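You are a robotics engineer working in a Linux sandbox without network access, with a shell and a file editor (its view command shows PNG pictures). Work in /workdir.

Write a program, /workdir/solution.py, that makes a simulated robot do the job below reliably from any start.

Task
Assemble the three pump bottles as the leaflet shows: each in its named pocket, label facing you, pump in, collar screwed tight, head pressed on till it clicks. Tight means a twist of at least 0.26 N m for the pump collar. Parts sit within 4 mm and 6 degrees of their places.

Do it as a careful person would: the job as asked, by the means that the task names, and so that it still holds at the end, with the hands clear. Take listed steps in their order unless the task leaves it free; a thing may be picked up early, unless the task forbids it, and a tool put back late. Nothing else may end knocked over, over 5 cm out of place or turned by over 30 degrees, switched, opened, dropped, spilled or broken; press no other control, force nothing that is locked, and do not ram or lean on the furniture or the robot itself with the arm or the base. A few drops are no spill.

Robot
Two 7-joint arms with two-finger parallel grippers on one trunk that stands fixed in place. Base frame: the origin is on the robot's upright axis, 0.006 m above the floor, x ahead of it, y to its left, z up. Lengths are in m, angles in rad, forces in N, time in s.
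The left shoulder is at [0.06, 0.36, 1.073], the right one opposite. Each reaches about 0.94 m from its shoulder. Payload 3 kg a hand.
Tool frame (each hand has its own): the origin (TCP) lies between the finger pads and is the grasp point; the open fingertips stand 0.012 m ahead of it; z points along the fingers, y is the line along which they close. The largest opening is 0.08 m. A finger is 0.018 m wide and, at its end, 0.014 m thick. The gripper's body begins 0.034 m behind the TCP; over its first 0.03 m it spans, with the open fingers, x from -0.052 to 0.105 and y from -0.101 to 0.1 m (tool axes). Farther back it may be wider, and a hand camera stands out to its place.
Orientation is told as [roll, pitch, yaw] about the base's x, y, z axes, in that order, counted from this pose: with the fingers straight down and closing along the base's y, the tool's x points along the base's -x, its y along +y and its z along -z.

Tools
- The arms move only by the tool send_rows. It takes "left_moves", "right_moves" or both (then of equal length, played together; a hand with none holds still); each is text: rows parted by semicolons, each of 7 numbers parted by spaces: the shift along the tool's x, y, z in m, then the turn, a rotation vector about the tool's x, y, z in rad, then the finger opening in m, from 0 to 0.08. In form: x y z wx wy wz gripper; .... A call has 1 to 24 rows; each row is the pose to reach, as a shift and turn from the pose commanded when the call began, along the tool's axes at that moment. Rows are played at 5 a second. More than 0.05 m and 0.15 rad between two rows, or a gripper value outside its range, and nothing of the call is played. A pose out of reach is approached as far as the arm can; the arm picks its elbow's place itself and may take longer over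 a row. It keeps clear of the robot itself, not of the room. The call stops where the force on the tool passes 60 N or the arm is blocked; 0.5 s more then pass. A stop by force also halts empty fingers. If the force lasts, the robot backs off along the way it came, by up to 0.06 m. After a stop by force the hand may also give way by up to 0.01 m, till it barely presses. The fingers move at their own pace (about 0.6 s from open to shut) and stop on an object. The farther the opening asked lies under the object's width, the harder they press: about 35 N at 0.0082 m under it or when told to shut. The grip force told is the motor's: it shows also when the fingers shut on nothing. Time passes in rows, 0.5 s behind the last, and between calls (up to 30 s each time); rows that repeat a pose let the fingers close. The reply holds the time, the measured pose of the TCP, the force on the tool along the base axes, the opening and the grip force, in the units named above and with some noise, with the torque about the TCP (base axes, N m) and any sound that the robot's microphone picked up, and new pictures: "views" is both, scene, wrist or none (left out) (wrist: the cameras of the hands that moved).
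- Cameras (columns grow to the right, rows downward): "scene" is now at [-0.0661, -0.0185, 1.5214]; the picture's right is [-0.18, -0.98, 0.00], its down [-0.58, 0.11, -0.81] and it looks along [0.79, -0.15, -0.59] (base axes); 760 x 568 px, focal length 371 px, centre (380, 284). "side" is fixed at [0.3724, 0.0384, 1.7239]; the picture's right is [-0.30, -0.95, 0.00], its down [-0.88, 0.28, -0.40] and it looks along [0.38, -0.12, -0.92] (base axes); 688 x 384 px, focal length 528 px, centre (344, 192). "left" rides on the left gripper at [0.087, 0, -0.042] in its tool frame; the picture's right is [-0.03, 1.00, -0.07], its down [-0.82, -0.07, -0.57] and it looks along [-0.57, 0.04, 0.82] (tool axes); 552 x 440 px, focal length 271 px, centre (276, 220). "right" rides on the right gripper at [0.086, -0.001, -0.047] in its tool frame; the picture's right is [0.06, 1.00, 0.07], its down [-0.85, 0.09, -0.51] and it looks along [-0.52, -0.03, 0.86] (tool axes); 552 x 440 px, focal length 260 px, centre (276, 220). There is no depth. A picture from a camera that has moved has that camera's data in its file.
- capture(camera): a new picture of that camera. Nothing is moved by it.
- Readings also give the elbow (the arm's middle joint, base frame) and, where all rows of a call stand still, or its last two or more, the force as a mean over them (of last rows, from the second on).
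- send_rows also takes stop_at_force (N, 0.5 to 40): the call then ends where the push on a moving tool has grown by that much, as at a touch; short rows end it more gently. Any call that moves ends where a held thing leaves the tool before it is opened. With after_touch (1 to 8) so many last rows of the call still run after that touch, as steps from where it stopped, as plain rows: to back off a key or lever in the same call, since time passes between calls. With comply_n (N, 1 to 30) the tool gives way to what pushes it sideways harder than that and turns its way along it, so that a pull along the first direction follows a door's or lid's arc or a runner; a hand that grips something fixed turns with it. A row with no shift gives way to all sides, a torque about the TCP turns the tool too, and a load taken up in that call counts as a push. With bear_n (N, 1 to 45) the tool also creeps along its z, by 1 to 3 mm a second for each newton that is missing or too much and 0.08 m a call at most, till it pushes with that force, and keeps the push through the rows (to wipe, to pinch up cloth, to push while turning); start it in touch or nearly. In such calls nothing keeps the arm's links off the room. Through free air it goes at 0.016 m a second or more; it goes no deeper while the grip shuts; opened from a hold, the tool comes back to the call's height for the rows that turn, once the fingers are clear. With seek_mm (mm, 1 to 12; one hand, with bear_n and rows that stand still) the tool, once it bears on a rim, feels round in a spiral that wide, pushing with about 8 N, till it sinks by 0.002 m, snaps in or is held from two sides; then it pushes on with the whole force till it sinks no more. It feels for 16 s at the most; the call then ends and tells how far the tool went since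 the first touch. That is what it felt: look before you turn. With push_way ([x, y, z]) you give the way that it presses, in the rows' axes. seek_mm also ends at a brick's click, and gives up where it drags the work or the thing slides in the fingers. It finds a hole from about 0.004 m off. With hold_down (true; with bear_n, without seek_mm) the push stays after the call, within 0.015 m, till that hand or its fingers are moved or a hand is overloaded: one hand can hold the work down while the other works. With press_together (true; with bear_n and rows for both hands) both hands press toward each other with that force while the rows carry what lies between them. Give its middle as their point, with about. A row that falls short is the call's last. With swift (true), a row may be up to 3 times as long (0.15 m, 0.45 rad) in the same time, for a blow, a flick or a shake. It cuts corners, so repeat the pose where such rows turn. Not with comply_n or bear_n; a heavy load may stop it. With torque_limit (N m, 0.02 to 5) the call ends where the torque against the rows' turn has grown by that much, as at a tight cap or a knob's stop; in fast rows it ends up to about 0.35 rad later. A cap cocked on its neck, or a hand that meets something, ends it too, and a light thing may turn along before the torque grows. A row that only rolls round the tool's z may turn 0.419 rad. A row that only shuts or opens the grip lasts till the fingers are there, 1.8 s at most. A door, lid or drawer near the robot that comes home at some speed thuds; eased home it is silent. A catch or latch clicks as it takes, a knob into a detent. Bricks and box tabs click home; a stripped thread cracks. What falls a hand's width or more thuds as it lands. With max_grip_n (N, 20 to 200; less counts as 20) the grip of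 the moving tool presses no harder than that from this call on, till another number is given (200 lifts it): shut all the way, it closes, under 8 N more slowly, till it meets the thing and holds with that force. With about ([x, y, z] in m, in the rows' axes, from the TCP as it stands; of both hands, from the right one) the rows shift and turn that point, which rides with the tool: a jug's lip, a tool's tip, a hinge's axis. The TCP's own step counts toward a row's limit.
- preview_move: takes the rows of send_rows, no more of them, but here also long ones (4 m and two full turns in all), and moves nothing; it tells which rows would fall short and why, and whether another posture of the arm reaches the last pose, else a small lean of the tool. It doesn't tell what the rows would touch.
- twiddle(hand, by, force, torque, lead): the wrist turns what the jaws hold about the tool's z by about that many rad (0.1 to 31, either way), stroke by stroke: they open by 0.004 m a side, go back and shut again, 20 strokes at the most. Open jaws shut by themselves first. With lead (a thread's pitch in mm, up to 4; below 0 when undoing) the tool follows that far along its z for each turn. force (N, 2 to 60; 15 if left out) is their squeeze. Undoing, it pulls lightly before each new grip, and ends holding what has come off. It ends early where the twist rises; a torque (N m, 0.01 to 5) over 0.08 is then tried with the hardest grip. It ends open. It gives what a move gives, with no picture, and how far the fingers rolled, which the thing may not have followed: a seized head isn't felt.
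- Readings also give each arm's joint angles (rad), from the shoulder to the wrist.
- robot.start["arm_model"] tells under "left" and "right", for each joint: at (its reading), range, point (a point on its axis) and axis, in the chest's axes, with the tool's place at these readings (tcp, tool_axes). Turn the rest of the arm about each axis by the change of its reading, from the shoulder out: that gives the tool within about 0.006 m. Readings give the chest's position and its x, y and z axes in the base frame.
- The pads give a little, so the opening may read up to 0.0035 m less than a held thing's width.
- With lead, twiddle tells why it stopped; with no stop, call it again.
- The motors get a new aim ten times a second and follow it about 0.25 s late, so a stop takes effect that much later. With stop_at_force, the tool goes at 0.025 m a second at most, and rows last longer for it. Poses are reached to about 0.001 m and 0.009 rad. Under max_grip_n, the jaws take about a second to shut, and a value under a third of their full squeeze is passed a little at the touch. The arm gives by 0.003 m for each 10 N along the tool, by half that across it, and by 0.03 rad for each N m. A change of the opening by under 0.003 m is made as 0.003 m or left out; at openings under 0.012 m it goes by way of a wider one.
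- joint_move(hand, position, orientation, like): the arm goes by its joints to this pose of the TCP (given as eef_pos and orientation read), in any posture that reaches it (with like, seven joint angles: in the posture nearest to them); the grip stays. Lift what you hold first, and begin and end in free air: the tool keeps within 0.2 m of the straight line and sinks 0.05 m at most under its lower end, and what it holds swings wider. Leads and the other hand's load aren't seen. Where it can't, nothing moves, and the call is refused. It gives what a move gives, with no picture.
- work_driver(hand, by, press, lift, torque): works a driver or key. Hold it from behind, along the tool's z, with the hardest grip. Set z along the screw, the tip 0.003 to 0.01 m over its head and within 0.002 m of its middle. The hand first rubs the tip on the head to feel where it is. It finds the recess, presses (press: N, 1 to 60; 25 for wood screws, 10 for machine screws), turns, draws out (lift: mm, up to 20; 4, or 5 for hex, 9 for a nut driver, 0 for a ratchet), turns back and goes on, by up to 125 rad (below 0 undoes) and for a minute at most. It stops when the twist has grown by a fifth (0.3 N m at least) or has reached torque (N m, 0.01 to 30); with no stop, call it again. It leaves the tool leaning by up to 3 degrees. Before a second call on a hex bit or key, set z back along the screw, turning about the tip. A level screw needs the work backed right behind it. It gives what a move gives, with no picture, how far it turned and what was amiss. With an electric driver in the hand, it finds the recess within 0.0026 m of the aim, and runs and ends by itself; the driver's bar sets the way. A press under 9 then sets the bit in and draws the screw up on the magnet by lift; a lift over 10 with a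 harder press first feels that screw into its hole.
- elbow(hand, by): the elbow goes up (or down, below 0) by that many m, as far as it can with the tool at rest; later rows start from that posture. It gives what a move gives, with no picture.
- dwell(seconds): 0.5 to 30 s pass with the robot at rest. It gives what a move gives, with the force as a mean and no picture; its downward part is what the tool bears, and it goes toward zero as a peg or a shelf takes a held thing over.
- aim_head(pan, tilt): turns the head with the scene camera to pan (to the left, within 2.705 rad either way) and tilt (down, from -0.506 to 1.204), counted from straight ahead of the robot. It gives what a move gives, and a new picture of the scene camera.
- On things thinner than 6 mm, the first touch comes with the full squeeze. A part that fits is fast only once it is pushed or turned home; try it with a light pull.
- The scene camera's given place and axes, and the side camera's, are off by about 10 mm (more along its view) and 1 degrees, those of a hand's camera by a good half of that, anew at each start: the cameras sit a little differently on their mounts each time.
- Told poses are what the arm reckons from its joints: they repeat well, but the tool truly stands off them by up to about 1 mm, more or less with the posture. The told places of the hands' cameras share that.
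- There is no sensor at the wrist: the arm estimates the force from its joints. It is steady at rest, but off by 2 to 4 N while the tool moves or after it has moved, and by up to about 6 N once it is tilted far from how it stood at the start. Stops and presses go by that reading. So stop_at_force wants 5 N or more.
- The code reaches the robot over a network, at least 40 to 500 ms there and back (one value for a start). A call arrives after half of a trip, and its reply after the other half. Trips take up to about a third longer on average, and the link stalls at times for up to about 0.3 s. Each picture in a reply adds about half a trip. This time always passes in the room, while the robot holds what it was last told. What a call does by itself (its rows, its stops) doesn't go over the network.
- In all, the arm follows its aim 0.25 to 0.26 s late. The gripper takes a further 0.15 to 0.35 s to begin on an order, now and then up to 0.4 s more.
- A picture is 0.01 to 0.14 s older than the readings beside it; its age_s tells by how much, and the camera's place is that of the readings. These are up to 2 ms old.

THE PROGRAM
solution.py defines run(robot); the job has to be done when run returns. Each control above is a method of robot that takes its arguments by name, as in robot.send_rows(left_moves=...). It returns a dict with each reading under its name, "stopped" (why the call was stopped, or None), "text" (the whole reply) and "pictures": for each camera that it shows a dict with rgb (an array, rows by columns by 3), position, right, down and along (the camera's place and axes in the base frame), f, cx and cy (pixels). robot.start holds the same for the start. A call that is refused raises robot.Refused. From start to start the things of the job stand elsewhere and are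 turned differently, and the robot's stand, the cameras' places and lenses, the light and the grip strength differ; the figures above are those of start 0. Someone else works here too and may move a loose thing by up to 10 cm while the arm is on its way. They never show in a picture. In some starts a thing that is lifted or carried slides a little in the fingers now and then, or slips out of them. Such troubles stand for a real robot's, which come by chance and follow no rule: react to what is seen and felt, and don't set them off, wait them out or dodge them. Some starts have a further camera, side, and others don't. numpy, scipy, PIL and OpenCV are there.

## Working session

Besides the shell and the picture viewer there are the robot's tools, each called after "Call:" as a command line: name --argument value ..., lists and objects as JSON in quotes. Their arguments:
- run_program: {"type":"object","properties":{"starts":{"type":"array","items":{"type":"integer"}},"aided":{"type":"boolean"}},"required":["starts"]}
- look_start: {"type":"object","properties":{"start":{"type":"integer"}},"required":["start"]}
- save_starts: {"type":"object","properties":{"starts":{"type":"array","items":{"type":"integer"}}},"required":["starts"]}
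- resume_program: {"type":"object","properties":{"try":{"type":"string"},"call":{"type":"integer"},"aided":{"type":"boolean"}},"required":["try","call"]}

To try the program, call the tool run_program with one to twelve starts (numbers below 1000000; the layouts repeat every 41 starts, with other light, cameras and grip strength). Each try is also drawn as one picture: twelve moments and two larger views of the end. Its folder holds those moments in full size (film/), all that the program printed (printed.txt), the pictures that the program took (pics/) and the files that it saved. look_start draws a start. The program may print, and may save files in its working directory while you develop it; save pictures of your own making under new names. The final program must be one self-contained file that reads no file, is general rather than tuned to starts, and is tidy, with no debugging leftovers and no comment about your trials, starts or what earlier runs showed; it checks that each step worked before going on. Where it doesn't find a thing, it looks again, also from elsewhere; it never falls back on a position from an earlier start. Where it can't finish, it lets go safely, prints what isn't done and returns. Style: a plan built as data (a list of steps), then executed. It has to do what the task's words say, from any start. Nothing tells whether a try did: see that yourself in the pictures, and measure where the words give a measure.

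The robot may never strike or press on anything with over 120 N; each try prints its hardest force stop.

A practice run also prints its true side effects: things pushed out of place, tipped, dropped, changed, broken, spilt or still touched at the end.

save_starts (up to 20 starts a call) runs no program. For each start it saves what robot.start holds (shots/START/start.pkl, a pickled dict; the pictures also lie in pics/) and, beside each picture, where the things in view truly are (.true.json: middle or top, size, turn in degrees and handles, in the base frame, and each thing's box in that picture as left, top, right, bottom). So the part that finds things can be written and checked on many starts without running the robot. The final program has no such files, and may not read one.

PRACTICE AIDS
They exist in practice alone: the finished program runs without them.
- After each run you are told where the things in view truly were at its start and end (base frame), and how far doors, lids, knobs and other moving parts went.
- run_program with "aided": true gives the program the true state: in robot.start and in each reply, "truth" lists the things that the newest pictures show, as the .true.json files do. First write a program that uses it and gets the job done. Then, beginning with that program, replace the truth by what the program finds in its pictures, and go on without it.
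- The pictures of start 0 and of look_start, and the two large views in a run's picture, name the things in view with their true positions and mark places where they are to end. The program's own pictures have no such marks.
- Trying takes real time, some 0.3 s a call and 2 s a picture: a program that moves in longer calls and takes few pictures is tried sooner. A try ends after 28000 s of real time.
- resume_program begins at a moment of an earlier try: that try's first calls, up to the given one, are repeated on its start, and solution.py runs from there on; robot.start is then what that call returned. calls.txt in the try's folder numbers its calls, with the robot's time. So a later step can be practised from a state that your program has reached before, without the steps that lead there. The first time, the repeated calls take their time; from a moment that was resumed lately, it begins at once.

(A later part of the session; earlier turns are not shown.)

```bash
cd /workdir && cat src/50_plan.py
```

```text
# ---------------------------------------------------------------- choosing grips, ways and places

FACING_ROBOT = -np.pi / 2
HOVER = 0.07
LEANS = (0, 0.1, -0.1, 0.2, -0.2, 0.3, -0.3, 0.4, -0.4)
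SLANTS = (0, 0.6, -0.6)
MOST_STRAIN, AWKWARD = 0.95, 6.0


@dataclass(frozen=True)
class Hold:
    """Where the fingers take a part: the TCP, yaw and lean of the tool in the part's frame, and the width there.

    A makeshift hold only serves to set the part down somewhere else.
    """
    at: tuple
    yaw: float
    width: float
    cost: float = 0.0
    makeshift: bool = False
    lean: float = 0.0


@dataclass(frozen=True)
class Handling:
    """How a part is held, how far it rises to come free, and how far it sinks to its seat."""
    holds: list
    spare_opening: float
    lift: float
    entry: float
    lean_cost: float
    slants: tuple = (0,)
    proud: float = 0.004


def handling_of(part):
    size = part.scale
    if part.shape is HOLDER:
        height = HOLDER_TOP * size - 0.008
        walls = [Hold((0, side * 0.0363 * size, height), yaw, 0.0193 * size) for side in SIDES for yaw in (0, np.pi)]
        dividers = [Hold((side * POCKET_PITCH * size / 2, 0, height), way * np.pi / 2, 0.0307 * size)
                    for side in SIDES for way in SIDES]
        return Handling(walls + dividers, 0.02, 0.035, 0.035, 1.5, proud=0.012)
    if part.shape is PUMP:
        length = TUBE_LENGTH * size + 0.012
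        holds = [Hold((0, 0, PUMP_GRIP), yaw, 0.0132 * size) for yaw in ALL_ROUND]
        return Handling(holds, 0.02, length, length, 6, proud=0.007)
    if part.shape is COLLAR:
        holds = [Hold((0, 0, height), yaw, COLLAR_WIDTH * size, cost)
                 for height, cost in ((0.017, 0), (0.011 * size + 0.0135, 2)) for yaw in ALL_ROUND]
        return Handling(holds, 0.009, 0, (STEM_TOP + COLLAR_LOOSE) * size + 0.008, 3, SLANTS, 0.007)
    if part.shape is HEAD:
        holds = [Hold((0, 0, height), side * np.pi / 2 + skew, HEAD_WIDTH * size, cost + abs(skew) + (side < 0))
                 for height, cost in ((HEAD_GRIP * size, 0), (0.011 * size + 0.0135, 1))
                 for side in SIDES for skew in (0, 0.25, -0.25, 0.5, -0.5)]
        holds += [Hold((0, -out * size, HEAD_GRIP * size), yaw + side * np.pi / 2, width * size, 1, True)
                  for out, width, yaws in ((0, HEAD_WIDTH + 0.002, (0.62, -0.62, 0.8, -0.8)), (0.029, 0.008, (0,)),
                                           (0.013, HEAD_LENGTH, np.pi / 2 + np.linspace(-0.36, 0.36, 5)))
                  for side in SIDES for yaw in yaws]
        return Handling([] if part.lying else holds, 0.009, 0, HEAD_DEPTH * size + 0.008, 3, SLANTS, 0.011)
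    entry = (HOLDER_TOP - POCKET_FLOOR) * size + 0.012
    if part.lying:
        holds = [Hold(size * (height * Z - 0.012 * np.sign(lean) * level(yaw)), yaw, 0.052 * size, 0, True, lean)
                 for height, leans in ((0.088, (0.8, -1.15)), (0.06, (1.6, -1.6)), (0.03, (1.6, -1.6)))
                 for lean in leans for yaw in ALL_ROUND[::6]]
        return Handling(holds, 0.02, HOVER, entry, 2)
    holds = [Hold((0, 0, BOTTLE_TOP * size + 0.001), yaw, NECK_WIDTH * size) for yaw in NECK_FLATS]
    return Handling(holds, 0.02, 0.04, entry, 5)


@dataclass
class Seat:
    """Where a part belongs: a pose in the frame of its support, or in the base frame."""
    support: Thing
    offset: np.ndarray

    @property
    def pose(self):
        return self.support.pose @ self.offset if self.support else self.offset


@dataclass
class Transfer:
    """A way to bring a part to its seat: tool is the grip in the part's frame, path the hand's way out from it."""
    cost: float
    arm: Arm
    tool: np.ndarray
    width: float
    opening: float
    way: np.ndarray
    path: list
    origin: Seat
    seat: Seat = None
    tries: int = 0


def strain_cost(strain):
    return np.where(strain > MOST_STRAIN, np.inf, strain ** 2)


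def gap_cost(gap):
    return np.where(gap < 0, np.inf, 3 * ramp(gap, 0.012, 0) ** 3 + 3 * ramp(gap, 0.003, 0))


def path_cost(bench, arm, path, opening, ignored):
    cost = strain_cost(arm.strain(np.array(path)).max())
    if np.isinf(cost) or not bench.within_span(path[0]):
        return np.inf
    aside = abs(wrap(arm.attitude(path[0])[1] - arm.bearing(path[0][:3, 3])))
    return float(cost + 0.05 * aside + gap_cost(bench.clearance(path, opening, ignored).min()))


def rising(tool, height, way=Z, step=0.025):
    return [shifted(tool, part * way) for part in np.linspace(0, height, int(height / step) + 2)]


def picks(bench, arm, part, lean, ignored, makeshift=False):
    """The ways in which a hand with this lean can take a part from where it is."""
    handling = handling_of(part)
    for hold in handling.holds:
        tool, opening = tool_pose(hold.at, hold.yaw, hold.lean + lean), hold.width + handling.spare_opening
        grip = part.pose @ tool
        if hold.makeshift > makeshift or np.isinf(path_cost(bench, arm, [grip], opening, ignored)):
            continue
        options, doubt = [], 2 * sum(norm(turn_of(inverse(tool) @ failed)) < 0.25 for failed in part.failed_grips)
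        for slant in handling.slants:
            way = unit(Z + slant * np.cross(grip[:3, 1], Z))
            path = rising(grip, max(HOVER, handling.lift), way, 0.004 if slant else 0.025)
            path += rising(path[-1], 0.05)[1:] if slant else []
            cost = path_cost(bench, arm, path, opening, ignored) + 0.3 * abs(slant) + doubt
            options.append(Transfer(cost + hold.cost + handling.lean_cost * abs(lean), arm, tool, hold.width,
                                    opening, way, path, Seat(None, part.pose)))
            if cost < 0.3:
                break
        best = min(options, key=lambda option: option.cost)
        if np.isfinite(best.cost):
            yield best


def plan_transfer(bench, arms, part, seat):
    """The easiest way to bring a part onto a seat, or None."""
    handling, ignored = handling_of(part), [part, seat.support]
    if seat.support not in (None, bench.holder):
        ignored += bench.load(seat.support)
    best, place_costs = None, {}
    for lean, arm in itertools.product(LEANS, arms):
        if best and best.cost < handling.lean_cost * abs(lean):
            break
        for pick in picks(bench, arm, part, lean, (part,), seat.support is None):
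            for turn in (0,) if part.shape.period else ALL_ROUND:
                tool = seat.pose @ pose(turn=turn * Z) @ pick.tool
                key = arm, tuple(np.round(tool, 4).flat)
                if key not in place_costs:
                    path = rising(tool, handling.entry if seat.support else 2 * HOVER)
                    place_costs[key] = path_cost(bench, arm, path, pick.opening, ignored)
                if pick.cost + place_costs[key] < (best.cost if best else np.inf):
                    best = replace(pick, cost=pick.cost + place_costs[key],
                                   seat=Seat(seat.support, seat.offset @ pose(turn=turn * Z)))
    return best


def transfer_cost(bench, arms, part, seat):
    return getattr(plan_transfer(bench, arms, part, seat), "cost", np.inf)


def can_go_on(bench, arms, part, stop, seat):
    """Whether a part could easily be brought from another pose to its seat or, if it lay there, be stood up."""
    actual, part.pose = part.pose, stop
    seats = [Seat(None, upright(*part.at[:2], bench.table, yaw)) for yaw in ALL_ROUND[::3]] if part.lying else [seat]
    easy = any(transfer_cost(bench, arms, part, each) < 4 for each in seats)
    part.pose = actual
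    return easy


def plan_stopover(bench, arms, part, seat):
    """A free spot on the table or on a tray where a part can be set down and taken anew, or None."""
    spots = np.vstack([GROUND[::12, ::12][bench.room[::12, ::12] > 0.045] + bench.table * Z, bench.bottle_spots,
                       bench.tray.to_base([(x, -0.06, TRAY_FLOOR) for x in np.linspace(-0.07, 0.07, 5)])])
    handiness = norm(spots - part.at) + spots[:, 0] - np.minimum(norm(spots - bench.holder.at), 0.25)
    spots = spots[np.argsort(handiness)]
    for stance, radius in zip(part.stances()[:1 + part.lying], (0.044, 0.075)):
        free = spots[bench.free_radius(spots, part) > radius][:10]
        transfers = (plan_transfer(bench, arms, part, Seat(None, upright(*spot, yaw_of(seat.pose) + turn) @ stance))
                     for turn in (0, 1.6, -1.6, 3.1, 0.8, -0.8, 2.4, -2.4) for spot in free)
        useful = (each for each in transfers if each and can_go_on(bench, arms, part, each.seat.pose, seat))
        best = min(itertools.islice(useful, 5), key=lambda transfer: transfer.cost, default=None)
        if best:
            return best.seat
    return None


def plan_rake(bench, arm, pump_pose, collar, goal):
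    """Tool poses that put the tip of a held pump into a collar, draw it to a point and come out."""
    pump, options = Thing("pump", PUMP, pump_pose, bench.scale), []
    for turn, lean in itertools.product((0, 0.25, -0.25, 0.5, -0.5), (0.45, 0.6, 0.75)):
        tool = tool_pose((0, 0, 0), yaw_of(bench.tray.pose) + np.pi / 2 + turn, lean)
        axis, near_tip = (tool @ pump_pose)[:3, 2], carry(tool @ pump_pose, (0.009 - TUBE_LENGTH * bench.scale) * Z)
        corners = [shifted(tool, at + 0.0155 * bench.scale * Z - near_tip + out * axis)
                   for at, out in ((goal, 0.04), (collar.at, 0.02), (collar.at, 0), (goal, 0), (goal, 0.04))]
        path = np.array(arm.lines(corners, 0.02))
        gap = bench.clearance(path, 0.013, (collar, arm.held), pump).min()
        options.append((strain_cost(arm.strain(path).max()) + gap_cost(gap) + 2 * (1 - axis[2]) + abs(turn), corners))
    cost, corners = min(options, key=lambda option: option[0])
    if np.isinf(cost):
        raise OutOfReach(f"not even a tube reaches the {collar.name}")
    return corners


def rake_goal(bench, arms, collar, seat):
    """The nearest point on the tray to which a collar can slide and from which it can be taken."""
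    goals = bench.tray.to_base([(x, y, TRAY_FLOOR) for x in np.linspace(-0.08, 0.08, 9) for y in (-0.005, -0.025)])
    ways = collar.at + np.linspace(0.2, 1, 9)[:, None, None] * (goals - collar.at)
    tightness = ramp(np.min([bench.free_radius(points, collar) for points in ways], axis=0), 0.025, 0)
    for goal in goals[np.argsort(norm(goals - collar.at) + tightness)]:
        if can_go_on(bench, arms, collar, pose(goal), seat):
            return goal
    raise OutOfReach(f"there is no better place for the {collar.name}")


def reach_cost(arm, points, lean_cost):
    """How hard it is for an arm to work at each of these points."""
    return np.min([strain_cost(arm.strain(np.array([tool_pose(at, arm.bearing(at), lean) for at in points])))
                   + lean_cost * lean for lean in (0, 0.1, 0.2, 0.3)], axis=0)


def crowding_cost(bench, arm, part, feet):
    """How hard it is to pick a part up when a bottle stands at each of these points."""
    ignored = [thing for thing in bench.things if thing is part or bench.tray not in (thing, thing.rests_on)]
    heights, radii = bench.scale * np.array([(0.05, 0.085, 0.13, 0.16), (0.03, 0.03, 0.018, 0.018)])
    column = feet[:, None] + heights[:, None] * Z
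    costs = np.full(len(feet), 5.0)
    for pick in (pick for lean in LEANS[:7] for pick in picks(bench, arm, part, lean, ignored)):
        open_ = costs > pick.cost
        own = np.array([carry(inverse(tool), column[open_]) for tool in pick.path])
        gaps = np.min([prism.distance(own) - radii for prism in HAND_BODY], axis=(0, 1, 3))
        costs[open_] = np.minimum(costs[open_], pick.cost + gap_cost(gaps))
    return costs


def holder_places(bench, left, right):
    """Poses on the bare table in which the holder faces the robot, the handiest first."""
    holder = bench.holder
    outline = holder.scale * HOLDER.points[::5]
    places, costs = [], []
    for yaw in FACING_ROBOT + np.array([0, 0.06, -0.06, 0.12, -0.12, 0.24, -0.24, 0.5, -0.5, 0.8, -0.8]):
        if places and abs(yaw - FACING_ROBOT) > 0.3:
            break
        centres = GROUND[::2][bench.room[::2] > 0.045] + bench.table * Z
        centres = centres[np.all([norm(centres - arm.shoulder) < 0.92 for arm in (left, right)], axis=0)]
        room = bench.room[ground_cells(centres[:, None] + carry(pose(turn=yaw * Z), outline))].min(axis=1)
        places += [upright(*centre, yaw) for centre in centres[room > 0]]
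        costs.extend(3 * abs(yaw - FACING_ROBOT) + 0.025 / room[room > 0])
    if abs(wrap(yaw_of(holder.pose) - FACING_ROBOT)) < 0.1:
        places, costs = places + [holder.pose], costs + [0.3]
    if not places:
        return []
    feet = np.array([carry(place, holder.scale * POCKET_PITCH * np.outer(ROW, X)) for place in places])
    spots, index = np.unique(np.round(feet.reshape(-1, 3) / 0.008) * 0.008, axis=0, return_inverse=True)
    index = index.reshape(-1, 3)
    reach = reach_cost(left, spots + 0.17 * bench.scale * Z, 5) + reach_cost(right, spots + 0.27 * bench.scale * Z, 8)
    costs = costs + np.minimum(reach, 6)[index].sum(axis=1)
    for part in bench.things:
        if part.shape in (COLLAR, HEAD):
            costs += crowding_cost(bench, right, part, spots)[index].max(axis=1)
    return [places[each] for each in np.argsort(costs)]


def within_reach(arm, tool):
    """The tool pose, drawn toward the shoulder as far as it has to be."""
    inward = -level(arm.bearing(tool[:3, 3]))
    return next((each for each in rising(tool, 0.15, inward) if arm.strain(each) < MOST_STRAIN), tool)


def way_out(bench, arm):
    """The direction in which a hand can rise: slanting, if the rack is above it."""
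    others = [thing for thing in bench.things if thing is not bench.tray]
    return max((unit(Z + slant * np.cross(arm.pose[:3, 1], Z)) for slant in SLANTS),
               key=lambda way: min(0, *bench.clearance(rising(arm.pose, HOVER, way)[1:], arm.width, others)))


def route(bench, arm, goal):
    """Corners of a clear way for the hand and its load to a pose, as low as it can be."""
    start = arm.pose

    def gap(*corners):
        path = [corners[0]] + arm.lines(corners, 0.02, 0.14)
        if arm.strain(np.array(path)).max() > max(1, arm.strain(start) + 0.02):
            return -1
        return bench.clearance_of(arm, path)

    ample = min(0.008, gap(start), gap(goal)) - 0.002
    heights = np.arange(min(start[2, 3], goal[2, 3]), max(start[2, 3], goal[2, 3], bench.table + 0.4) + 0.05, 0.02)
    for least, height in itertools.product((ample, min(ample, 0) - 0.001), heights):
        up, over = (within_reach(arm, shifted(end, (height - end[2, 3]) * Z)) if height > end[2, 3] else end
                    for end in (start, goal))
        detours = [[], [tool_pose(end[:3, 3], arm.attitude(end)[1]) for end in (up, over)]]
        if arm.held is bench.holder:
            detours += [[shifted(over, up[:3, 3] - over[:3, 3])], [shifted(up, over[:3, 3] - up[:3, 3])]]
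        for between in detours:
            if gap(up, *between, over) > 0.015 and min(gap(start, up), gap(over, goal)) > least:
                return [each for each in (up, *between, over) if each is not start and each is not goal] + [goal]
    raise Trouble(f"there is no clear way for the {arm.side} hand")


def vantages(bench, arm, target, distance, azimuth, pitch):
    """Poses from which a hand's camera looks at a point, nearest to the wished direction first."""
    mount = arm.mount
    for turn, nod in sorted(itertools.product((0, 0.25, -0.25, 0.5, -0.5), (0, 0.15, -0.15, 0.3, -0.3)), key=norm):
        along = np.sin(pitch + nod) * level(azimuth + turn) - np.cos(pitch + nod) * Z
        tool = tool_pose((0, 0, 0), azimuth + turn, pitch + nod - np.arctan2(-mount[0, 2], mount[2, 2]))
        tool = shifted(tool, target - distance * along - (tool @ mount)[:3, 3])
        inside = tool[0, 3] > 0.33 and bench.within_span(tool)
        if inside and arm.strain(tool) < 0.7 and bench.clearance_of(arm, [tool]) > 0.02:
            yield np.hypot(turn, nod) + arm.strain(tool), tool
```

```bash
cd /workdir && cat src/60_hands.py
```

```text
# ---------------------------------------------------------------- looking, taking and putting

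@contextlib.contextmanager
def trying(transfer, part):
    """Note a grip that fails, so that another is preferred; if it shuts on nothing, the part is looked for."""
    try:
        yield
    except Trouble:
        part.failed_grips += (transfer.tool,)
        part.lost |= transfer.arm.width < 0.002
        raise


def take_anew(arm, why):
    """The trouble that sends a held part back to where it came from, for a fresh grip."""
    arm.transfer.seat = arm.transfer.origin
    return Trouble(f"the {arm.held.name} {why} and is taken anew")


class Hands:
    """The two arms at the bench. One works at a time, while the other waits aside or steadies the work."""

    def __init__(self, robot):
        self.arms = self.left, self.right = Arm(robot, "left"), Arm(robot, "right")
        self.bench = Bench()
        self.glances = itertools.cycle((0, 0.4, -0.4))

    def park(self, *arms):
        for arm in arms:
            if not arm.is_at(arm.home):
                arm.move(*route(self.bench, arm, arm.gate))
                arm.fold()

    def travel(self, arm, goal):
        self.park(*(other for other in self.arms if other is not arm and not other.steadying))
        arm.move(*route(self.bench, arm, goal))
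        arm.keep_elbow_up()

    def look(self, target, azimuths, distance=0.28, pitch=0.6, arms=None):
        """Pictures of a point from those of these directions that a hand can get to."""
        views = []
        for azimuth in azimuths:
            options = []
            for arm in arms or [arm for arm in self.arms if arm.held] or self.arms:
                if not arm.held:
                    arm.opening = WIDE_OPEN
                nearest = itertools.islice(vantages(self.bench, arm, target, distance, azimuth, pitch), 3)
                options += [(cost + apart(tool, arm.pose) + apart(tool, arm.home), arm, tool) for cost, tool in nearest]
            if options:
                _, arm, tool = min(options, key=lambda option: option[0])
                self.travel(arm, tool)
                views.append(arm.picture())
        return views

    def find_front(self, thing, views):
        """Turn a bottle's or the holder's frame to its label or its name plates, with more looks if need be."""
        bench, looked_at = self.bench, set()
        while True:
            if thing is bench.holder:
                evidence, bench.order = bench.read_plates(views)
            else:
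                evidence = bench.read_label(thing, views) + thing.blank_sides
            azimuths = wrap(yaw_of(thing.pose) + np.pi / 2 + thing.shape.period * np.arange(len(evidence)))
            doubtful = set(np.flatnonzero(evidence > -0.5))
            if evidence.max() > 1 or len(doubtful) == 1 or doubtful <= looked_at:
                break
            side = min(doubtful - looked_at, key=lambda side: abs(azimuths[side]) - evidence[side])
            looked_at.add(side)
            views = views + self.look(thing.at + 0.03 * Z, [0.75 * azimuths[side]], pitch=0.8)
        thing.pose = thing.pose @ pose(turn=evidence.argmax() * thing.shape.period * Z)
        thing.blank_sides = np.roll(np.clip(evidence, -0.4, 0), -evidence.argmax())

    def find(self, thing):
        """Look for a thing that is not where it was, from several sides."""
        bench = self.bench
        thing.lost, thing.blank_sides = True, 0.0
        middle = upright(*thing.at[:2], bench.table)
        views = self.look(middle[:3, 3], np.add((0.6, -0.6), next(self.glances)), 0.36, 0.45)
        if not bench.spot_anywhere(thing, views, middle, 0.18):
            raise Trouble(f"the {thing.name} is not to be found")
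        if thing.kind in ("holder", "bottle") and not bench.load(thing) and not thing.lying:
            self.find_front(thing, views)

    def approach(self, part, seat, arms):
        """Bring an open hand over a part, and see that the part is still there and the way to it clear."""
        bench = self.bench
        for least in (CLEARLY_SEEN if part.shape is HOLDER else SEEN, SEEN, SEEN, SEEN):
            if part.lost:
                self.find(part.rests_on if part.shape is PUMP and part.rests_on is bench.tray else part)
            transfer = plan_transfer(bench, arms, part, seat)
            if transfer is None:
                raise OutOfReach(f"no hand can bring the {part.name} to its place")
            arm, planned = transfer.arm, part.pose
            arm.opening = transfer.opening
            with trying(transfer, part):
                self.travel(arm, transfer.path[-1])
            view = arm.picture()
            if part.rests_on is bench.tray:
                bench.refresh_tray(view)
            part.lost = not bench.spot(part, [view], least=least)
            gaps = bench.clearance(part.pose @ inverse(planned) @ transfer.path, arm.opening, (part,))
            if not part.lost and apart(part.pose, planned) < 0.005 and gaps.min() >= 0:
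                return transfer
        with trying(transfer, part):
            raise Trouble(f"the {part.name} does not stay in its place")

    def take(self, part, seat, arms=None):
        """Pick a part up in a way that suits its seat."""
        transfer = self.approach(part, seat, arms or self.arms)
        arm, grip = transfer.arm, part.pose @ transfer.tool
        with trying(transfer, part):
            arm.move(shifted(grip, HOVER * transfer.way), step=0.025)
            arm.reach(grip, part.name)
            arm.grip(transfer.width, part.name)
        arm.held, arm.held_pose, arm.transfer, part.rests_on = part, inverse(arm.pose) @ part.pose, transfer, None
        arm.move(shifted(grip, (handling_of(part).lift or HOVER) * transfer.way), step=0.012)
        return arm

    def deliver(self):
        """Put what is held where it was meant to go or, if that has failed twice, back for a fresh grip."""
        for arm in self.arms:
            if arm.held:
                arm.transfer.tries += 1
                self.put(arm, arm.transfer.seat if arm.transfer.tries < 3 else arm.transfer.origin)

    def present(self, arm, seat):
        """Bring the held part over its seat, and line the two up by the camera."""
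        bench, entry = self.bench, handling_of(arm.held).entry * Z
        for _ in range(4):
            self.travel(arm, shifted(seat.pose, entry) @ inverse(arm.held_pose))
            if not seat.support:
                return
            view = arm.picture()
            bench.spot_in_hand(arm, view)
            if not all(bench.spot(each, [view]) for each in dict.fromkeys((bench.holder, seat.support))):
                self.find(bench.holder)
            goal = shifted(seat.pose, entry) @ inverse(arm.held_pose)
            if arm.is_at(goal, 0.005):
                arm.settle(goal)
                return
        raise Trouble(f"the {arm.held.name} does not line up with its place")

    def put(self, arm, seat):
        """Lower the held part onto its seat by touch, and let go."""
        part, highest = arm.held, seat.pose[2, 3] + handling_of(arm.held).proud
        self.present(arm, seat)
        goal = seat.pose @ inverse(arm.held_pose)
        if part.shape is HEAD and seat.support:
            self.push_onto_stem(arm, goal, seat.support)
        else:
            self.lower(arm, shifted(goal, -0.004 * Z), highest)
        self.let_go(arm, part, seat)

    @staticmethod
    def lower(arm, goal, highest):
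        """Lower the held part till it is home; if it lands too high, feel round, then try a little to each side."""
        part = arm.held
        if arm.feel(goal, force=7) and part.at[2] > highest:
            arm.seek()
        if part.at[2] > highest and part.kind == "bottle" and arm.transfer.seat.support:
            raise take_anew(arm, "does not go into its pocket")
        for way in yaw_of(goal) + np.pi * np.array([0, 1, 0.5, -0.5]):
            if part.at[2] > highest:
                beside = shifted(goal, 0.003 * level(way))
                arm.hop(beside, arm.pose[2, 3] + 0.005)
                arm.feel(beside, force=7)
        if part.at[2] > highest:
            raise Trouble(f"the {part.name} does not go home")

    def push_onto_stem(self, arm, goal, bottle):
        """Touch the stem with the rim of the held head, then around its middle, and shove where it sinks in.

        A stiff head hardly sinks at a light touch, so a slight dip is tried with a firmer one.
        """
        def touch(ahead, aside, height):
            tool = shifted(goal, 0.0013 * (ahead * np.cross(Z, goal[:3, 1]) + aside * goal[:3, 1]))
            arm.hop(tool, height)
            if not arm.feel(shifted(tool, -0.007 * Z), force=6, step=0.002):
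                raise take_anew(arm, "does not meet the stem")
            return arm.pose[2, 3]

        def soundings():
            for spot in grid:
                yield spot, 0.0009
            deepest = grid[np.argmax(np.exp(-cdist(grid, grid) ** 2) @ (depths - np.median(depths)))]
            yield from [(deepest, 0.0005)] * 3

        grid = sorted(itertools.product(range(-3, 4), ROW), key=lambda spot: np.hypot(spot[0] - 0.1, 1.6 * spot[1]))
        rim, depths = touch(0, 3.5, goal[2, 3] + 0.015), []
        for aim, enough in soundings():
            if 0.00025 < rim - touch(*aim, rim + 0.003) < 0.0009:
                arm.feel(shifted(arm.pose, -0.025 * Z), force=float(arm.reading("finger_force")) / 3, step=0.002)
            depths.append(rim - arm.pose[2, 3])
            if depths[-1] < enough:
                continue
            if arm.clicked or arm.shove(0.002) or (arm.pose[2, 3] > rim - 0.003 and arm.shove(0.003)):
                return
            if self.pulls_along(arm, bottle, rim + 0.006 - arm.pose[2, 3]):
                return
            rim, before = touch(0, 3.5, rim + 0.005), rim
            if abs(before - rim) > 0.0015:
                break
        raise take_anew(arm, "does not go onto the stem")

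    def pulls_along(self, arm, bottle, lift):
        """Try a held head with a light pull: if the bottle's collar comes along, set it down again."""
        bench, low = self.bench, arm.pose
        collar = next(part for part in bench.load(bottle) if part.shape is COLLAR)
        bench.spot(bench.holder, [arm.picture()])
        arm.move(shifted(low, lift * Z), step=0.004)
        seen = bench.spot_on_axis(collar, shifted(collar.pose, 0.004 * Z), [arm.picture()])
        fast = seen.at[2] > collar.at[2] + 0.0035
        if fast:
            arm.feel(low)
        return fast

    def let_go(self, arm, part, seat):
        """Open the hand, and see from a little higher that the part stays on its seat and not on a pad."""
        grip, part.rests_on, part.lost = arm.pose, seat.support, True
        arm.release()
        for wipe in (0, 0.008, -0.008):
            if wipe:
                arm.feel(grip)
                arm.feel(grip @ pose(wipe * X))
            arm.move(shifted(grip, 0.018 * Z), step=0.01)
            if self.sits(part, seat, [arm.picture()]):
                arm.move(within_reach(arm, shifted(grip, HOVER * Z)), step=0.02)
                return
        raise Trouble(f"the {part.name} does not sit in its place")

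    def sits(self, part, seat, views):
        """Whether the pictures show a part on its seat."""
        bench, part.pose = self.bench, seat.pose
        if seat.support:
            bench.holder.lost = not bench.spot(bench.holder, views)
            seen = bench.spot_on_axis(part, seat.pose, views)
            part.lost = seen.agreement < SEEN or norm(seen.at - part.at) > handling_of(part).proud
            part.pose = part.pose if part.lost else upright(*part.at, yaw_of(seen.pose))
        else:
            part.lost = not bench.spot(part, views)
        return not part.lost

    def back_off(self):
        """After a trouble, lift the working hand clear."""
        for arm in self.arms:
            with contextlib.suppress(Trouble):
                if not arm.is_at(arm.home):
                    if not arm.held and arm.opening == 0:
                        arm.release()
                    if arm.pose[2, 3] < self.bench.table + 0.28:
                        arm.feel(shifted(arm.pose, HOVER * way_out(self.bench, arm)), force=30)

    def catch_up(self):
        """Find the holder if it may have moved, and put down what is still held."""
        holder = self.bench.holder
        if holder and (holder.lost or self.bench.load(holder) and any(arm.wary for arm in self.arms)):
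            self.find(holder)
        self.deliver()

    def withdraw(self):
        """Set down what is still held where it came from, and take the hands away."""
        for arm in sorted(self.arms, key=lambda arm: not arm.held):
            with contextlib.suppress(Trouble):
                if arm.held:
                    self.put(arm, arm.transfer.origin)
            with contextlib.suppress(Trouble):
                if arm.held:
                    arm.feel(shifted(arm.pose, -0.3 * Z))
                    arm.release()
            self.back_off()
            with contextlib.suppress(Trouble):
                self.park(arm)
```

```bash
cd /workdir && cat src/70_job.py
```

```text
# ---------------------------------------------------------------- the steps of the job

STROKE, FREE_THREAD = 2.35, 10.0
LEAST_TWIST, TIGHT_ENOUGH, TIGHT = 0.26, 0.40, 0.48
STIFFNESS = 3600
SEAT_HEIGHTS = {"pump": BOTTLE_TOP, "collar": BOTTLE_TOP - COLLAR_LOOSE, "head": BOTTLE_TOP + STEM_TOP - HEAD_DEPTH}


def neck_height(bottle):
    """How high the TCP is over a bottle's foot when the fingers hold its collar, with the palm clear of the stem."""
    return (BOTTLE_TOP + STEM_TOP) * bottle.scale - 0.029


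class Job(Hands):
    def __init__(self, robot):
        super().__init__(robot)
        self.viewpoints = itertools.cycle([(0, 0, 0), (0.04, 0.05, -0.04), (-0.03, -0.05, 0.03), (0.06, -0.03, 0.02)])
        self.chosen, self.turned, self.holder_slides = {}, dict.fromkeys(ROW, 0.0), False

    def survey(self):
        bench = self.bench = Bench()
        offset, views = next(self.viewpoints), []
        for arm, sides in ((self.right, (-0.05, -0.3)), (self.left, (0.18, 0.45))):
            arm.balance, arm.mount_error, arm.opening = None, np.zeros(6), WIDE_OPEN
            for side in sides:
                self.travel(arm, tool_pose(np.add((0.62, side, 1.1), offset), lean=-0.15))
                views.append(arm.picture())
        views.sort(key=lambda view: view.eye[1])
        bench.find_holder(views)
        bench.find_parts(views[2:], views[:2])
        bench.map_table(views)
        bottles = [thing for thing in bench.things if thing.kind == "bottle"]
        among_bottles = np.mean([bottle.at for bottle in bottles], axis=0) + 0.06 * Z
        views += self.look(among_bottles, (-1.1, 0, 1.1), arms=[self.left])
        views += self.look(bench.holder.at, (0.5,), arms=[self.right])
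        views += self.look(bench.tray.at + 0.06 * Z, yaw_of(bench.tray.pose) + np.array([2.4, 1.5]), 0.25,
                           arms=[self.right])
        bench.calibrate(views, 0.03)
        bench.map_table(views)
        bench.set_height(self.touch_table(), views)
        bench.bottle_spots = np.array([bottle.at for bottle in bottles])
        for thing in (bench.holder, *bottles):
            self.find_front(thing, views)

    def touch_table(self):
        """The table's height, from a light touch of the shut fingers on a bare spot."""
        bench, arm = self.bench, self.right
        spots = GROUND[bench.room > 0.03][::5] + bench.table * Z
        for spot in spots[np.argsort(norm(spots - bench.holder.at + 0.15 * X + 0.1 * Y))]:
            tool = tool_pose(spot + FINGERTIP * Z)
            if path_cost(bench, arm, rising(shifted(tool, 0.012 * Z), 0.05), 0, ()) < 0.15:
                arm.opening = 0.0
                self.travel(arm, shifted(tool, 0.06 * Z))
                arm.feel(shifted(tool, 0.02 * Z))
                if arm.feel(shifted(tool, -0.012 * Z), force=6, step=0.002) and arm.is_at(tool, 0.008):
                    arm.send([STILL] * 6, bear_n=7)
                    height = arm.pose[2, 3] - FINGERTIP
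                    arm.move(shifted(tool, HOVER * Z))
                    return height
                break
        raise Trouble("the table was not felt where it is seen")

    def face_holder(self):
        bench = self.bench
        place = next((place for place in holder_places(bench, self.left, self.right)[:40]
                      if plan_transfer(bench, self.arms, bench.holder, Seat(None, place))), None)
        if place is None:
            raise Trouble("there is no room to turn the holder")
        if place is not bench.holder.pose:
            self.bring(bench.holder, Seat(None, place))
        views = self.look_from_front(bench.holder.at)
        bench.holder.lost = not bench.spot(bench.holder, views)
        evidence, bench.order = bench.read_plates(views)
        if bench.holder.lost or evidence[0] <= 0:
            self.find(bench.holder)
            raise Trouble("the name plates are not to be seen in front")

    def look_from_front(self, target, azimuths=(0,)):
        return self.look(target, np.add(azimuths, wrap(yaw_of(self.bench.holder.pose) - FACING_ROBOT)), pitch=0.75)

    def bring(self, part, seat, stopovers=2):
        """Get a part onto its seat, if need be by way of other places."""
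        if seat.support and part.lost and apart(part.pose, seat.pose) < 0.02:
            part.rests_on = seat.support
            if not self.sits(part, seat, self.look_from_front(seat.pose[:3, 3], (0.5, -0.5))):
                part.rests_on = None
        if seat.support and part.rests_on is seat.support:
            return
        try:
            self.take(part, seat)
            self.deliver()
        except OutOfReach:
            stop = stopovers and part.shape.falls and plan_stopover(self.bench, self.arms, part, seat)
            if not stop:
                if tilt_of(part.pose) > 0.1:
                    self.find(part)
                raise
            was_lying = part.lying
            self.take(part, stop)
            self.deliver()
            part.lost = was_lying
            self.bring(part, seat, stopovers - 1)

    def bottle_at(self, place):
        return self.bench.named(f"{self.bench.order[ROW.index(place)]} bottle")

    def seat_bottle(self, place):
        bench, bottle = self.bench, self.bottle_at(place)
        self.bring(bottle, Seat(bench.holder, bench.pocket(place)))
        views = self.look_from_front(bottle.at + 0.05 * Z)
        bench.spot(bench.holder, views)
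        self.find_front(bottle, views)
        if abs(yaw_of(inverse(bench.holder.pose) @ bottle.pose)) > 0.1:
            bottle.rests_on = None
            raise Trouble("the label does not face the front")

    def seat_for(self, kind, place):
        return Seat(self.bottle_at(place), pose(self.bench.scale * SEAT_HEIGHTS[kind] * Z))

    def mount(self, kind, place):
        """Put the handiest loose part of a kind on a bottle."""
        bench, seat = self.bench, self.seat_for(kind, place)
        part = self.chosen.get((kind, place))
        if part is None or not (part.lost or part.rests_on is seat.support):
            self.chosen[kind, place] = None
            costs = {part: transfer_cost(bench, self.arms, part, seat)
                     for part in bench.things if part.kind == kind and part not in self.chosen.values()}
            part = self.chosen[kind, place] = min(costs, key=costs.get)
            if kind == "collar" and costs[part] > AWKWARD:
                with contextlib.suppress(OutOfReach):
                    self.rake(part, place)
                self.deliver()
        self.bring(part, seat)

    def rake(self, collar, place):
        """Draw a collar away from the rack with the tube of a pump."""
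        bench, pump = self.bench, self.chosen["pump", place]
        goal = rake_goal(bench, self.arms, collar, self.seat_for("collar", place))
        plan_rake(bench, self.right, inverse(tool_pose(PUMP_GRIP * Z)), collar, goal)
        arm = self.take(pump, self.seat_for("pump", place), [self.right])
        outside, over, *stroke = plan_rake(bench, arm, arm.held_pose, collar, goal)
        self.travel(arm, outside)
        arm.move(over, step=0.015)
        view, planned = arm.picture(), collar.at - pump.to_base(-TUBE_LENGTH * Z)
        bench.spot_in_hand(arm, view)
        if bench.spot(collar, [view]):
            change = collar.at - pump.to_base(-TUBE_LENGTH * Z) - planned
            arm.settle(shifted(over, change))
            arm.move(*(shifted(corner, change) for corner in stroke), step=0.006)
        arm.move(outside, step=0.015)
        collar.pose, collar.failed_grips = pose(goal), ()
        collar.lost = not bench.spot(collar, [arm.picture()])

    def reach_neck(self, arm, bottle, yaw, lean=0.0):
        """Bring the open fingers around the neck of a bottle in the holder; returns their pose."""
        bench, height = self.bench, neck_height(bottle)
        arm.opening = COLLAR_WIDTH * bench.scale + 0.01
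        self.travel(arm, tool_pose(bottle.at + (height + 0.055) * Z, yaw, lean))
        view = arm.picture()
        bench.holder.lost = not (bench.spot(bench.holder, [view]) and bench.spot(bottle, [view]))
        if bench.holder.lost:
            raise Trouble("the holder is not where it was")
        tool = tool_pose(bottle.at + height * Z, yaw, lean)
        arm.settle(shifted(tool, 0.05 * Z))
        arm.reach(tool, bottle.name)
        return tool

    def steady(self, place):
        """Hold an outer bottle with the hand on its side, leaning away from the other hand, if there is room."""
        bench, bottle, arm = self.bench, self.bottle_at(place), self.arms[place > 0]
        attitude = yaw_of(bench.holder.pose) - FACING_ROBOT - 1.15 * arm.sign, 0.5
        path = rising(tool_pose(bottle.at + neck_height(bottle) * Z, *attitude), HOVER)
        if path_cost(bench, arm, path, 0.06, (bottle, *bench.load(bottle))) < 3:
            self.reach_neck(arm, bottle, *attitude)
            arm.grip((COLLAR_WIDTH if self.turned[place] else NECK_WIDTH) * bench.scale, bottle.name)
            arm.steadying = True

    def screw_collar(self, place):
        bench, bottle, collar = self.bench, self.bottle_at(place), self.chosen["collar", place]
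        sunk = min(COLLAR_LOOSE + THREAD_PITCH * self.turned[place] / (2 * np.pi), COLLAR_TIGHT)
        collar.pose = bottle.pose @ pose(bench.scale * (BOTTLE_TOP - sunk) * Z)
        if place and self.holder_slides:
            self.steady(-place)
        free = [arm for arm in self.arms if not arm.steadying]
        neck, front = bottle.at + neck_height(bottle) * Z, yaw_of(bench.holder.pose) - FACING_ROBOT
        sweeps = {arm: front - arm.sign * np.pi / 2 + np.linspace(STROKE, -STROKE, 5) / 2 for arm in free}
        arm = min(free, key=lambda arm: 0.3 * arm.is_at(arm.home)
                  + max(arm.strain(tool_pose(neck, yaw)) for yaw in sweeps[arm]))
        start, idle = self.reach_neck(arm, bottle, sweeps[arm][0]), [arm.twist]
        for _ in range(12):
            arm.grip(COLLAR_WIDTH * bench.scale, collar.name)
            idle.append(arm.twist)
            self.turned[place] += STROKE
            if self.turned[place] < FREE_THREAD:
                tight = self.run_down(arm, idle)
            else:
                tight = self.tighten(arm, np.median(idle), watch=len(free) > 1)
            arm.release()
            arm.roll_to(start)
            if tight:
                self.let_go(arm, collar, Seat(bottle, pose(bench.scale * (BOTTLE_TOP - COLLAR_TIGHT) * Z)))
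                self.back_off()
                return
        raise Trouble("the collar does not get tight")

    @staticmethod
    def run_down(arm, idle):
        """One brisk stroke along the free part of the thread."""
        rows = [((0.002 + THREAD_PITCH * turn / (2 * np.pi)) * Z, turn * Z) for turn in np.linspace(0, STROKE, 9)]
        arm.send([*rows, (rows[-1][0] - rows[0][0], rows[-1][1])], torque_limit=0.6)
        idle.append(arm.twist)

    def tighten(self, arm, idle, watch):
        """Turn in small steps, bearing down so that the holder stays; tells whether the twist reached its measure.

        A watched holder that is seen to turn along is borne down on harder, and turned back in the end.
        """
        holder = self.bench.holder
        turned, twists, stops, drags, placed = 0, [0] * 6, 0, 0, holder.pose
        bearing_down = [(press / STIFFNESS * Z, 0 * Z) for press in (15, 25, 35)]
        arm.send(bearing_down)
        while turned < STROKE and drags < 2 and np.mean(twists[-3:]) < TIGHT and np.mean(twists[-6:]) < TIGHT_ENOUGH:
            seated = drags or np.mean(twists[-4:]) > 0.15 or np.mean(twists[-2:]) > 0.15 or twists[-1] > 0.22
            press = min(40, arm.reading("finger_force")) + 8 * drags if seated else 27
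            missing = press - arm.reading("ft_force")[2]
            step = 0.1 if not seated else 0.035 if missing < 7 else 0.01
            if arm.send([(np.clip(missing / STIFFNESS, -0.004, 0.004) * Z, step * Z)]):
                stops += 1
                if stops > 2 or arm.send(bearing_down):
                    raise Trouble("the hand was stopped on the collar")
            turned += step
            twists.append(arm.twist - idle)
            if watch and len(twists) % 3 == 0:
                drags += self.holder_drag(arm, holder.pose) > 0.05
        arm.send([(0 * Z, -0.015 * Z)] * 5, bear_n=1)
        dragged = watch and self.holder_drag(arm, placed)
        if dragged > 0.06:
            arm.send([(0 * Z, -turn * Z) for turn in np.linspace(0, dragged + 0.03, 10)])
            self.bench.move(holder, placed)
            known, self.holder_slides = self.holder_slides, True
            if not known and np.mean(twists[-3:]) < TIGHT:
                raise Trouble("the holder turns along")
        return turned < STROKE and np.mean(twists[-3:]) > LEAST_TWIST

    def holder_drag(self, arm, since):
        """How far a new picture shows the holder turned along from an earlier pose."""
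        self.bench.spot(self.bench.holder, [arm.picture()], least=0)
        return -yaw_of(inverse(since) @ self.bench.holder.pose)

    def press_head(self, place):
        """Press a head home and level with the shut fingertips, and feel its height."""
        bench, head, seat = self.bench, self.chosen["head", place], self.seat_for("head", place)
        top = seat.pose[:3, 3] + (HEAD_TOP * bench.scale + FINGERTIP) * Z
        ways = [(arm, tool_pose(top, yaw_of(seat.pose) - FACING_ROBOT, lean)) for arm in self.arms for lean in LEANS]
        arm, tool = min(ways, key=lambda way: strain_cost(way[0].strain(shifted(way[1], 0.03 * Z)))
                        + way[0].is_at(way[0].home) + 30 * tilt_of(way[1] @ FINGERS_DOWN))
        arm.opening = 0.0
        self.travel(arm, shifted(tool, 0.03 * Z))
        arm.move(shifted(tool, 0.012 * Z), step=0.01)
        for step in (0.002, 0.003):
            arm.feel(shifted(tool, -0.004 * Z))
            arm.shove(step)
            proud = arm.pose[2, 3] - top[2]
            if proud < 0.003:
                break
        arm.move(shifted(tool, 0.03 * Z), step=0.01)
        if abs(proud) > 0.003 or not self.sits(head, seat, [arm.picture()]):
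            raise Trouble("the head does not go home")

    def aim_spout(self, place):
        """Turn a head on its stem, if its spout does not point to the front."""
        head, seat, size = self.chosen["head", place], self.seat_for("head", place), self.bench.scale
        tool = tool_pose(HEAD_GRIP * size * Z, -FACING_ROBOT)
        for _ in range(3):
            if abs(yaw_of(inverse(seat.pose) @ head.pose)) < 0.05:
                return
            arm = min(self.arms, key=lambda arm: arm.strain(seat.pose @ tool) + 0.3 * arm.is_at(arm.home))
            arm.opening = HEAD_WIDTH * size + 0.012
            self.travel(arm, shifted(head.pose @ tool, 0.04 * Z))
            arm.reach(head.pose @ tool, head.name)
            arm.grip(HEAD_WIDTH * size, head.name)
            arm.move(seat.pose @ tool)
            self.let_go(arm, head, seat)
        raise Trouble("the spout does not turn to the front")

    def inspect(self):
        """See the whole set from two sides: the spouts in front, and every part in its place."""
        bench = self.bench
        views = self.look_from_front(bench.holder.at + 0.09 * Z, (0.5, -0.5))
        if not bench.spot(bench.holder, views):
            self.find(bench.holder)
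            raise Trouble("the holder is not where it was")
        for place in ROW:
            head, seat = self.chosen["head", place], self.seat_for("head", place)
            if self.sits(head, seat, views) and abs(yaw_of(inverse(seat.pose) @ head.pose)) > 0.07:
                self.aim_spout(place)
                raise Trouble("a spout had to be turned")
        for part in bench.load(bench.holder):
            seen = fitted(part, part.pose, views, bench.things, FLOATING)
            if part.shape is not PUMP and (seen.agreement < SEEN or norm(seen.at - part.at) > 0.004):
                raise Trouble(f"the {part.name} does not sit as it should")


@dataclass(frozen=True)
class Step:
    what: str
    action: object
    arguments: tuple = ()
    any_order: bool = False


POCKETS = dict(zip(ROW, ("left", "middle", "right")))
PLAN = [Step("look over the table", Job.survey),
        Step("set the holder with its name plates to the front", Job.face_holder),
        *(Step(f"stand the {POCKETS[place]} bottle in its pocket", Job.seat_bottle, (place,), any_order=True)
          for place in ROW[::-1]),
        *(Step(f"put the {POCKETS[place]} pump in", Job.mount, ("pump", place)) for place in ROW),
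        *(step for place in ROW for step in (
            Step(f"lay the {POCKETS[place]} collar on", Job.mount, ("collar", place)),
            Step(f"screw the {POCKETS[place]} collar tight", Job.screw_collar, (place,)))),
        *(step for place in ROW for step in (
            Step(f"put the {POCKETS[place]} head on", Job.mount, ("head", place)),
            Step(f"press the {POCKETS[place]} head home", Job.press_head, (place,)),
            Step(f"point the {POCKETS[place]} spout to the front", Job.aim_spout, (place,)))),
        Step("check the finished set", Job.inspect)]
ATTEMPTS = 5


def carry_out(job, step):
    """Try a step, and again after a trouble; tells whether it was done."""
    for _ in range(ATTEMPTS):
        try:
            job.catch_up()
            step.action(job, *step.arguments)
            job.left.wary = job.right.wary = False
            return True
        except Trouble as trouble:
            print(f"Trying to {step.what}: {trouble}.")
            job.back_off()
    return False


def run(robot):
    job, undone = Job(robot), list(PLAN)
    while undone:
        due = list(itertools.takewhile(lambda step: step.any_order, undone)) or undone[:1]
        done = next((step for step in due if carry_out(job, step)), None)
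        if done is None:
            break
        undone.remove(done)
    job.withdraw()
    print(f"Not done: {'; '.join(step.what for step in undone)}." if undone else "The three bottles are assembled.")
```

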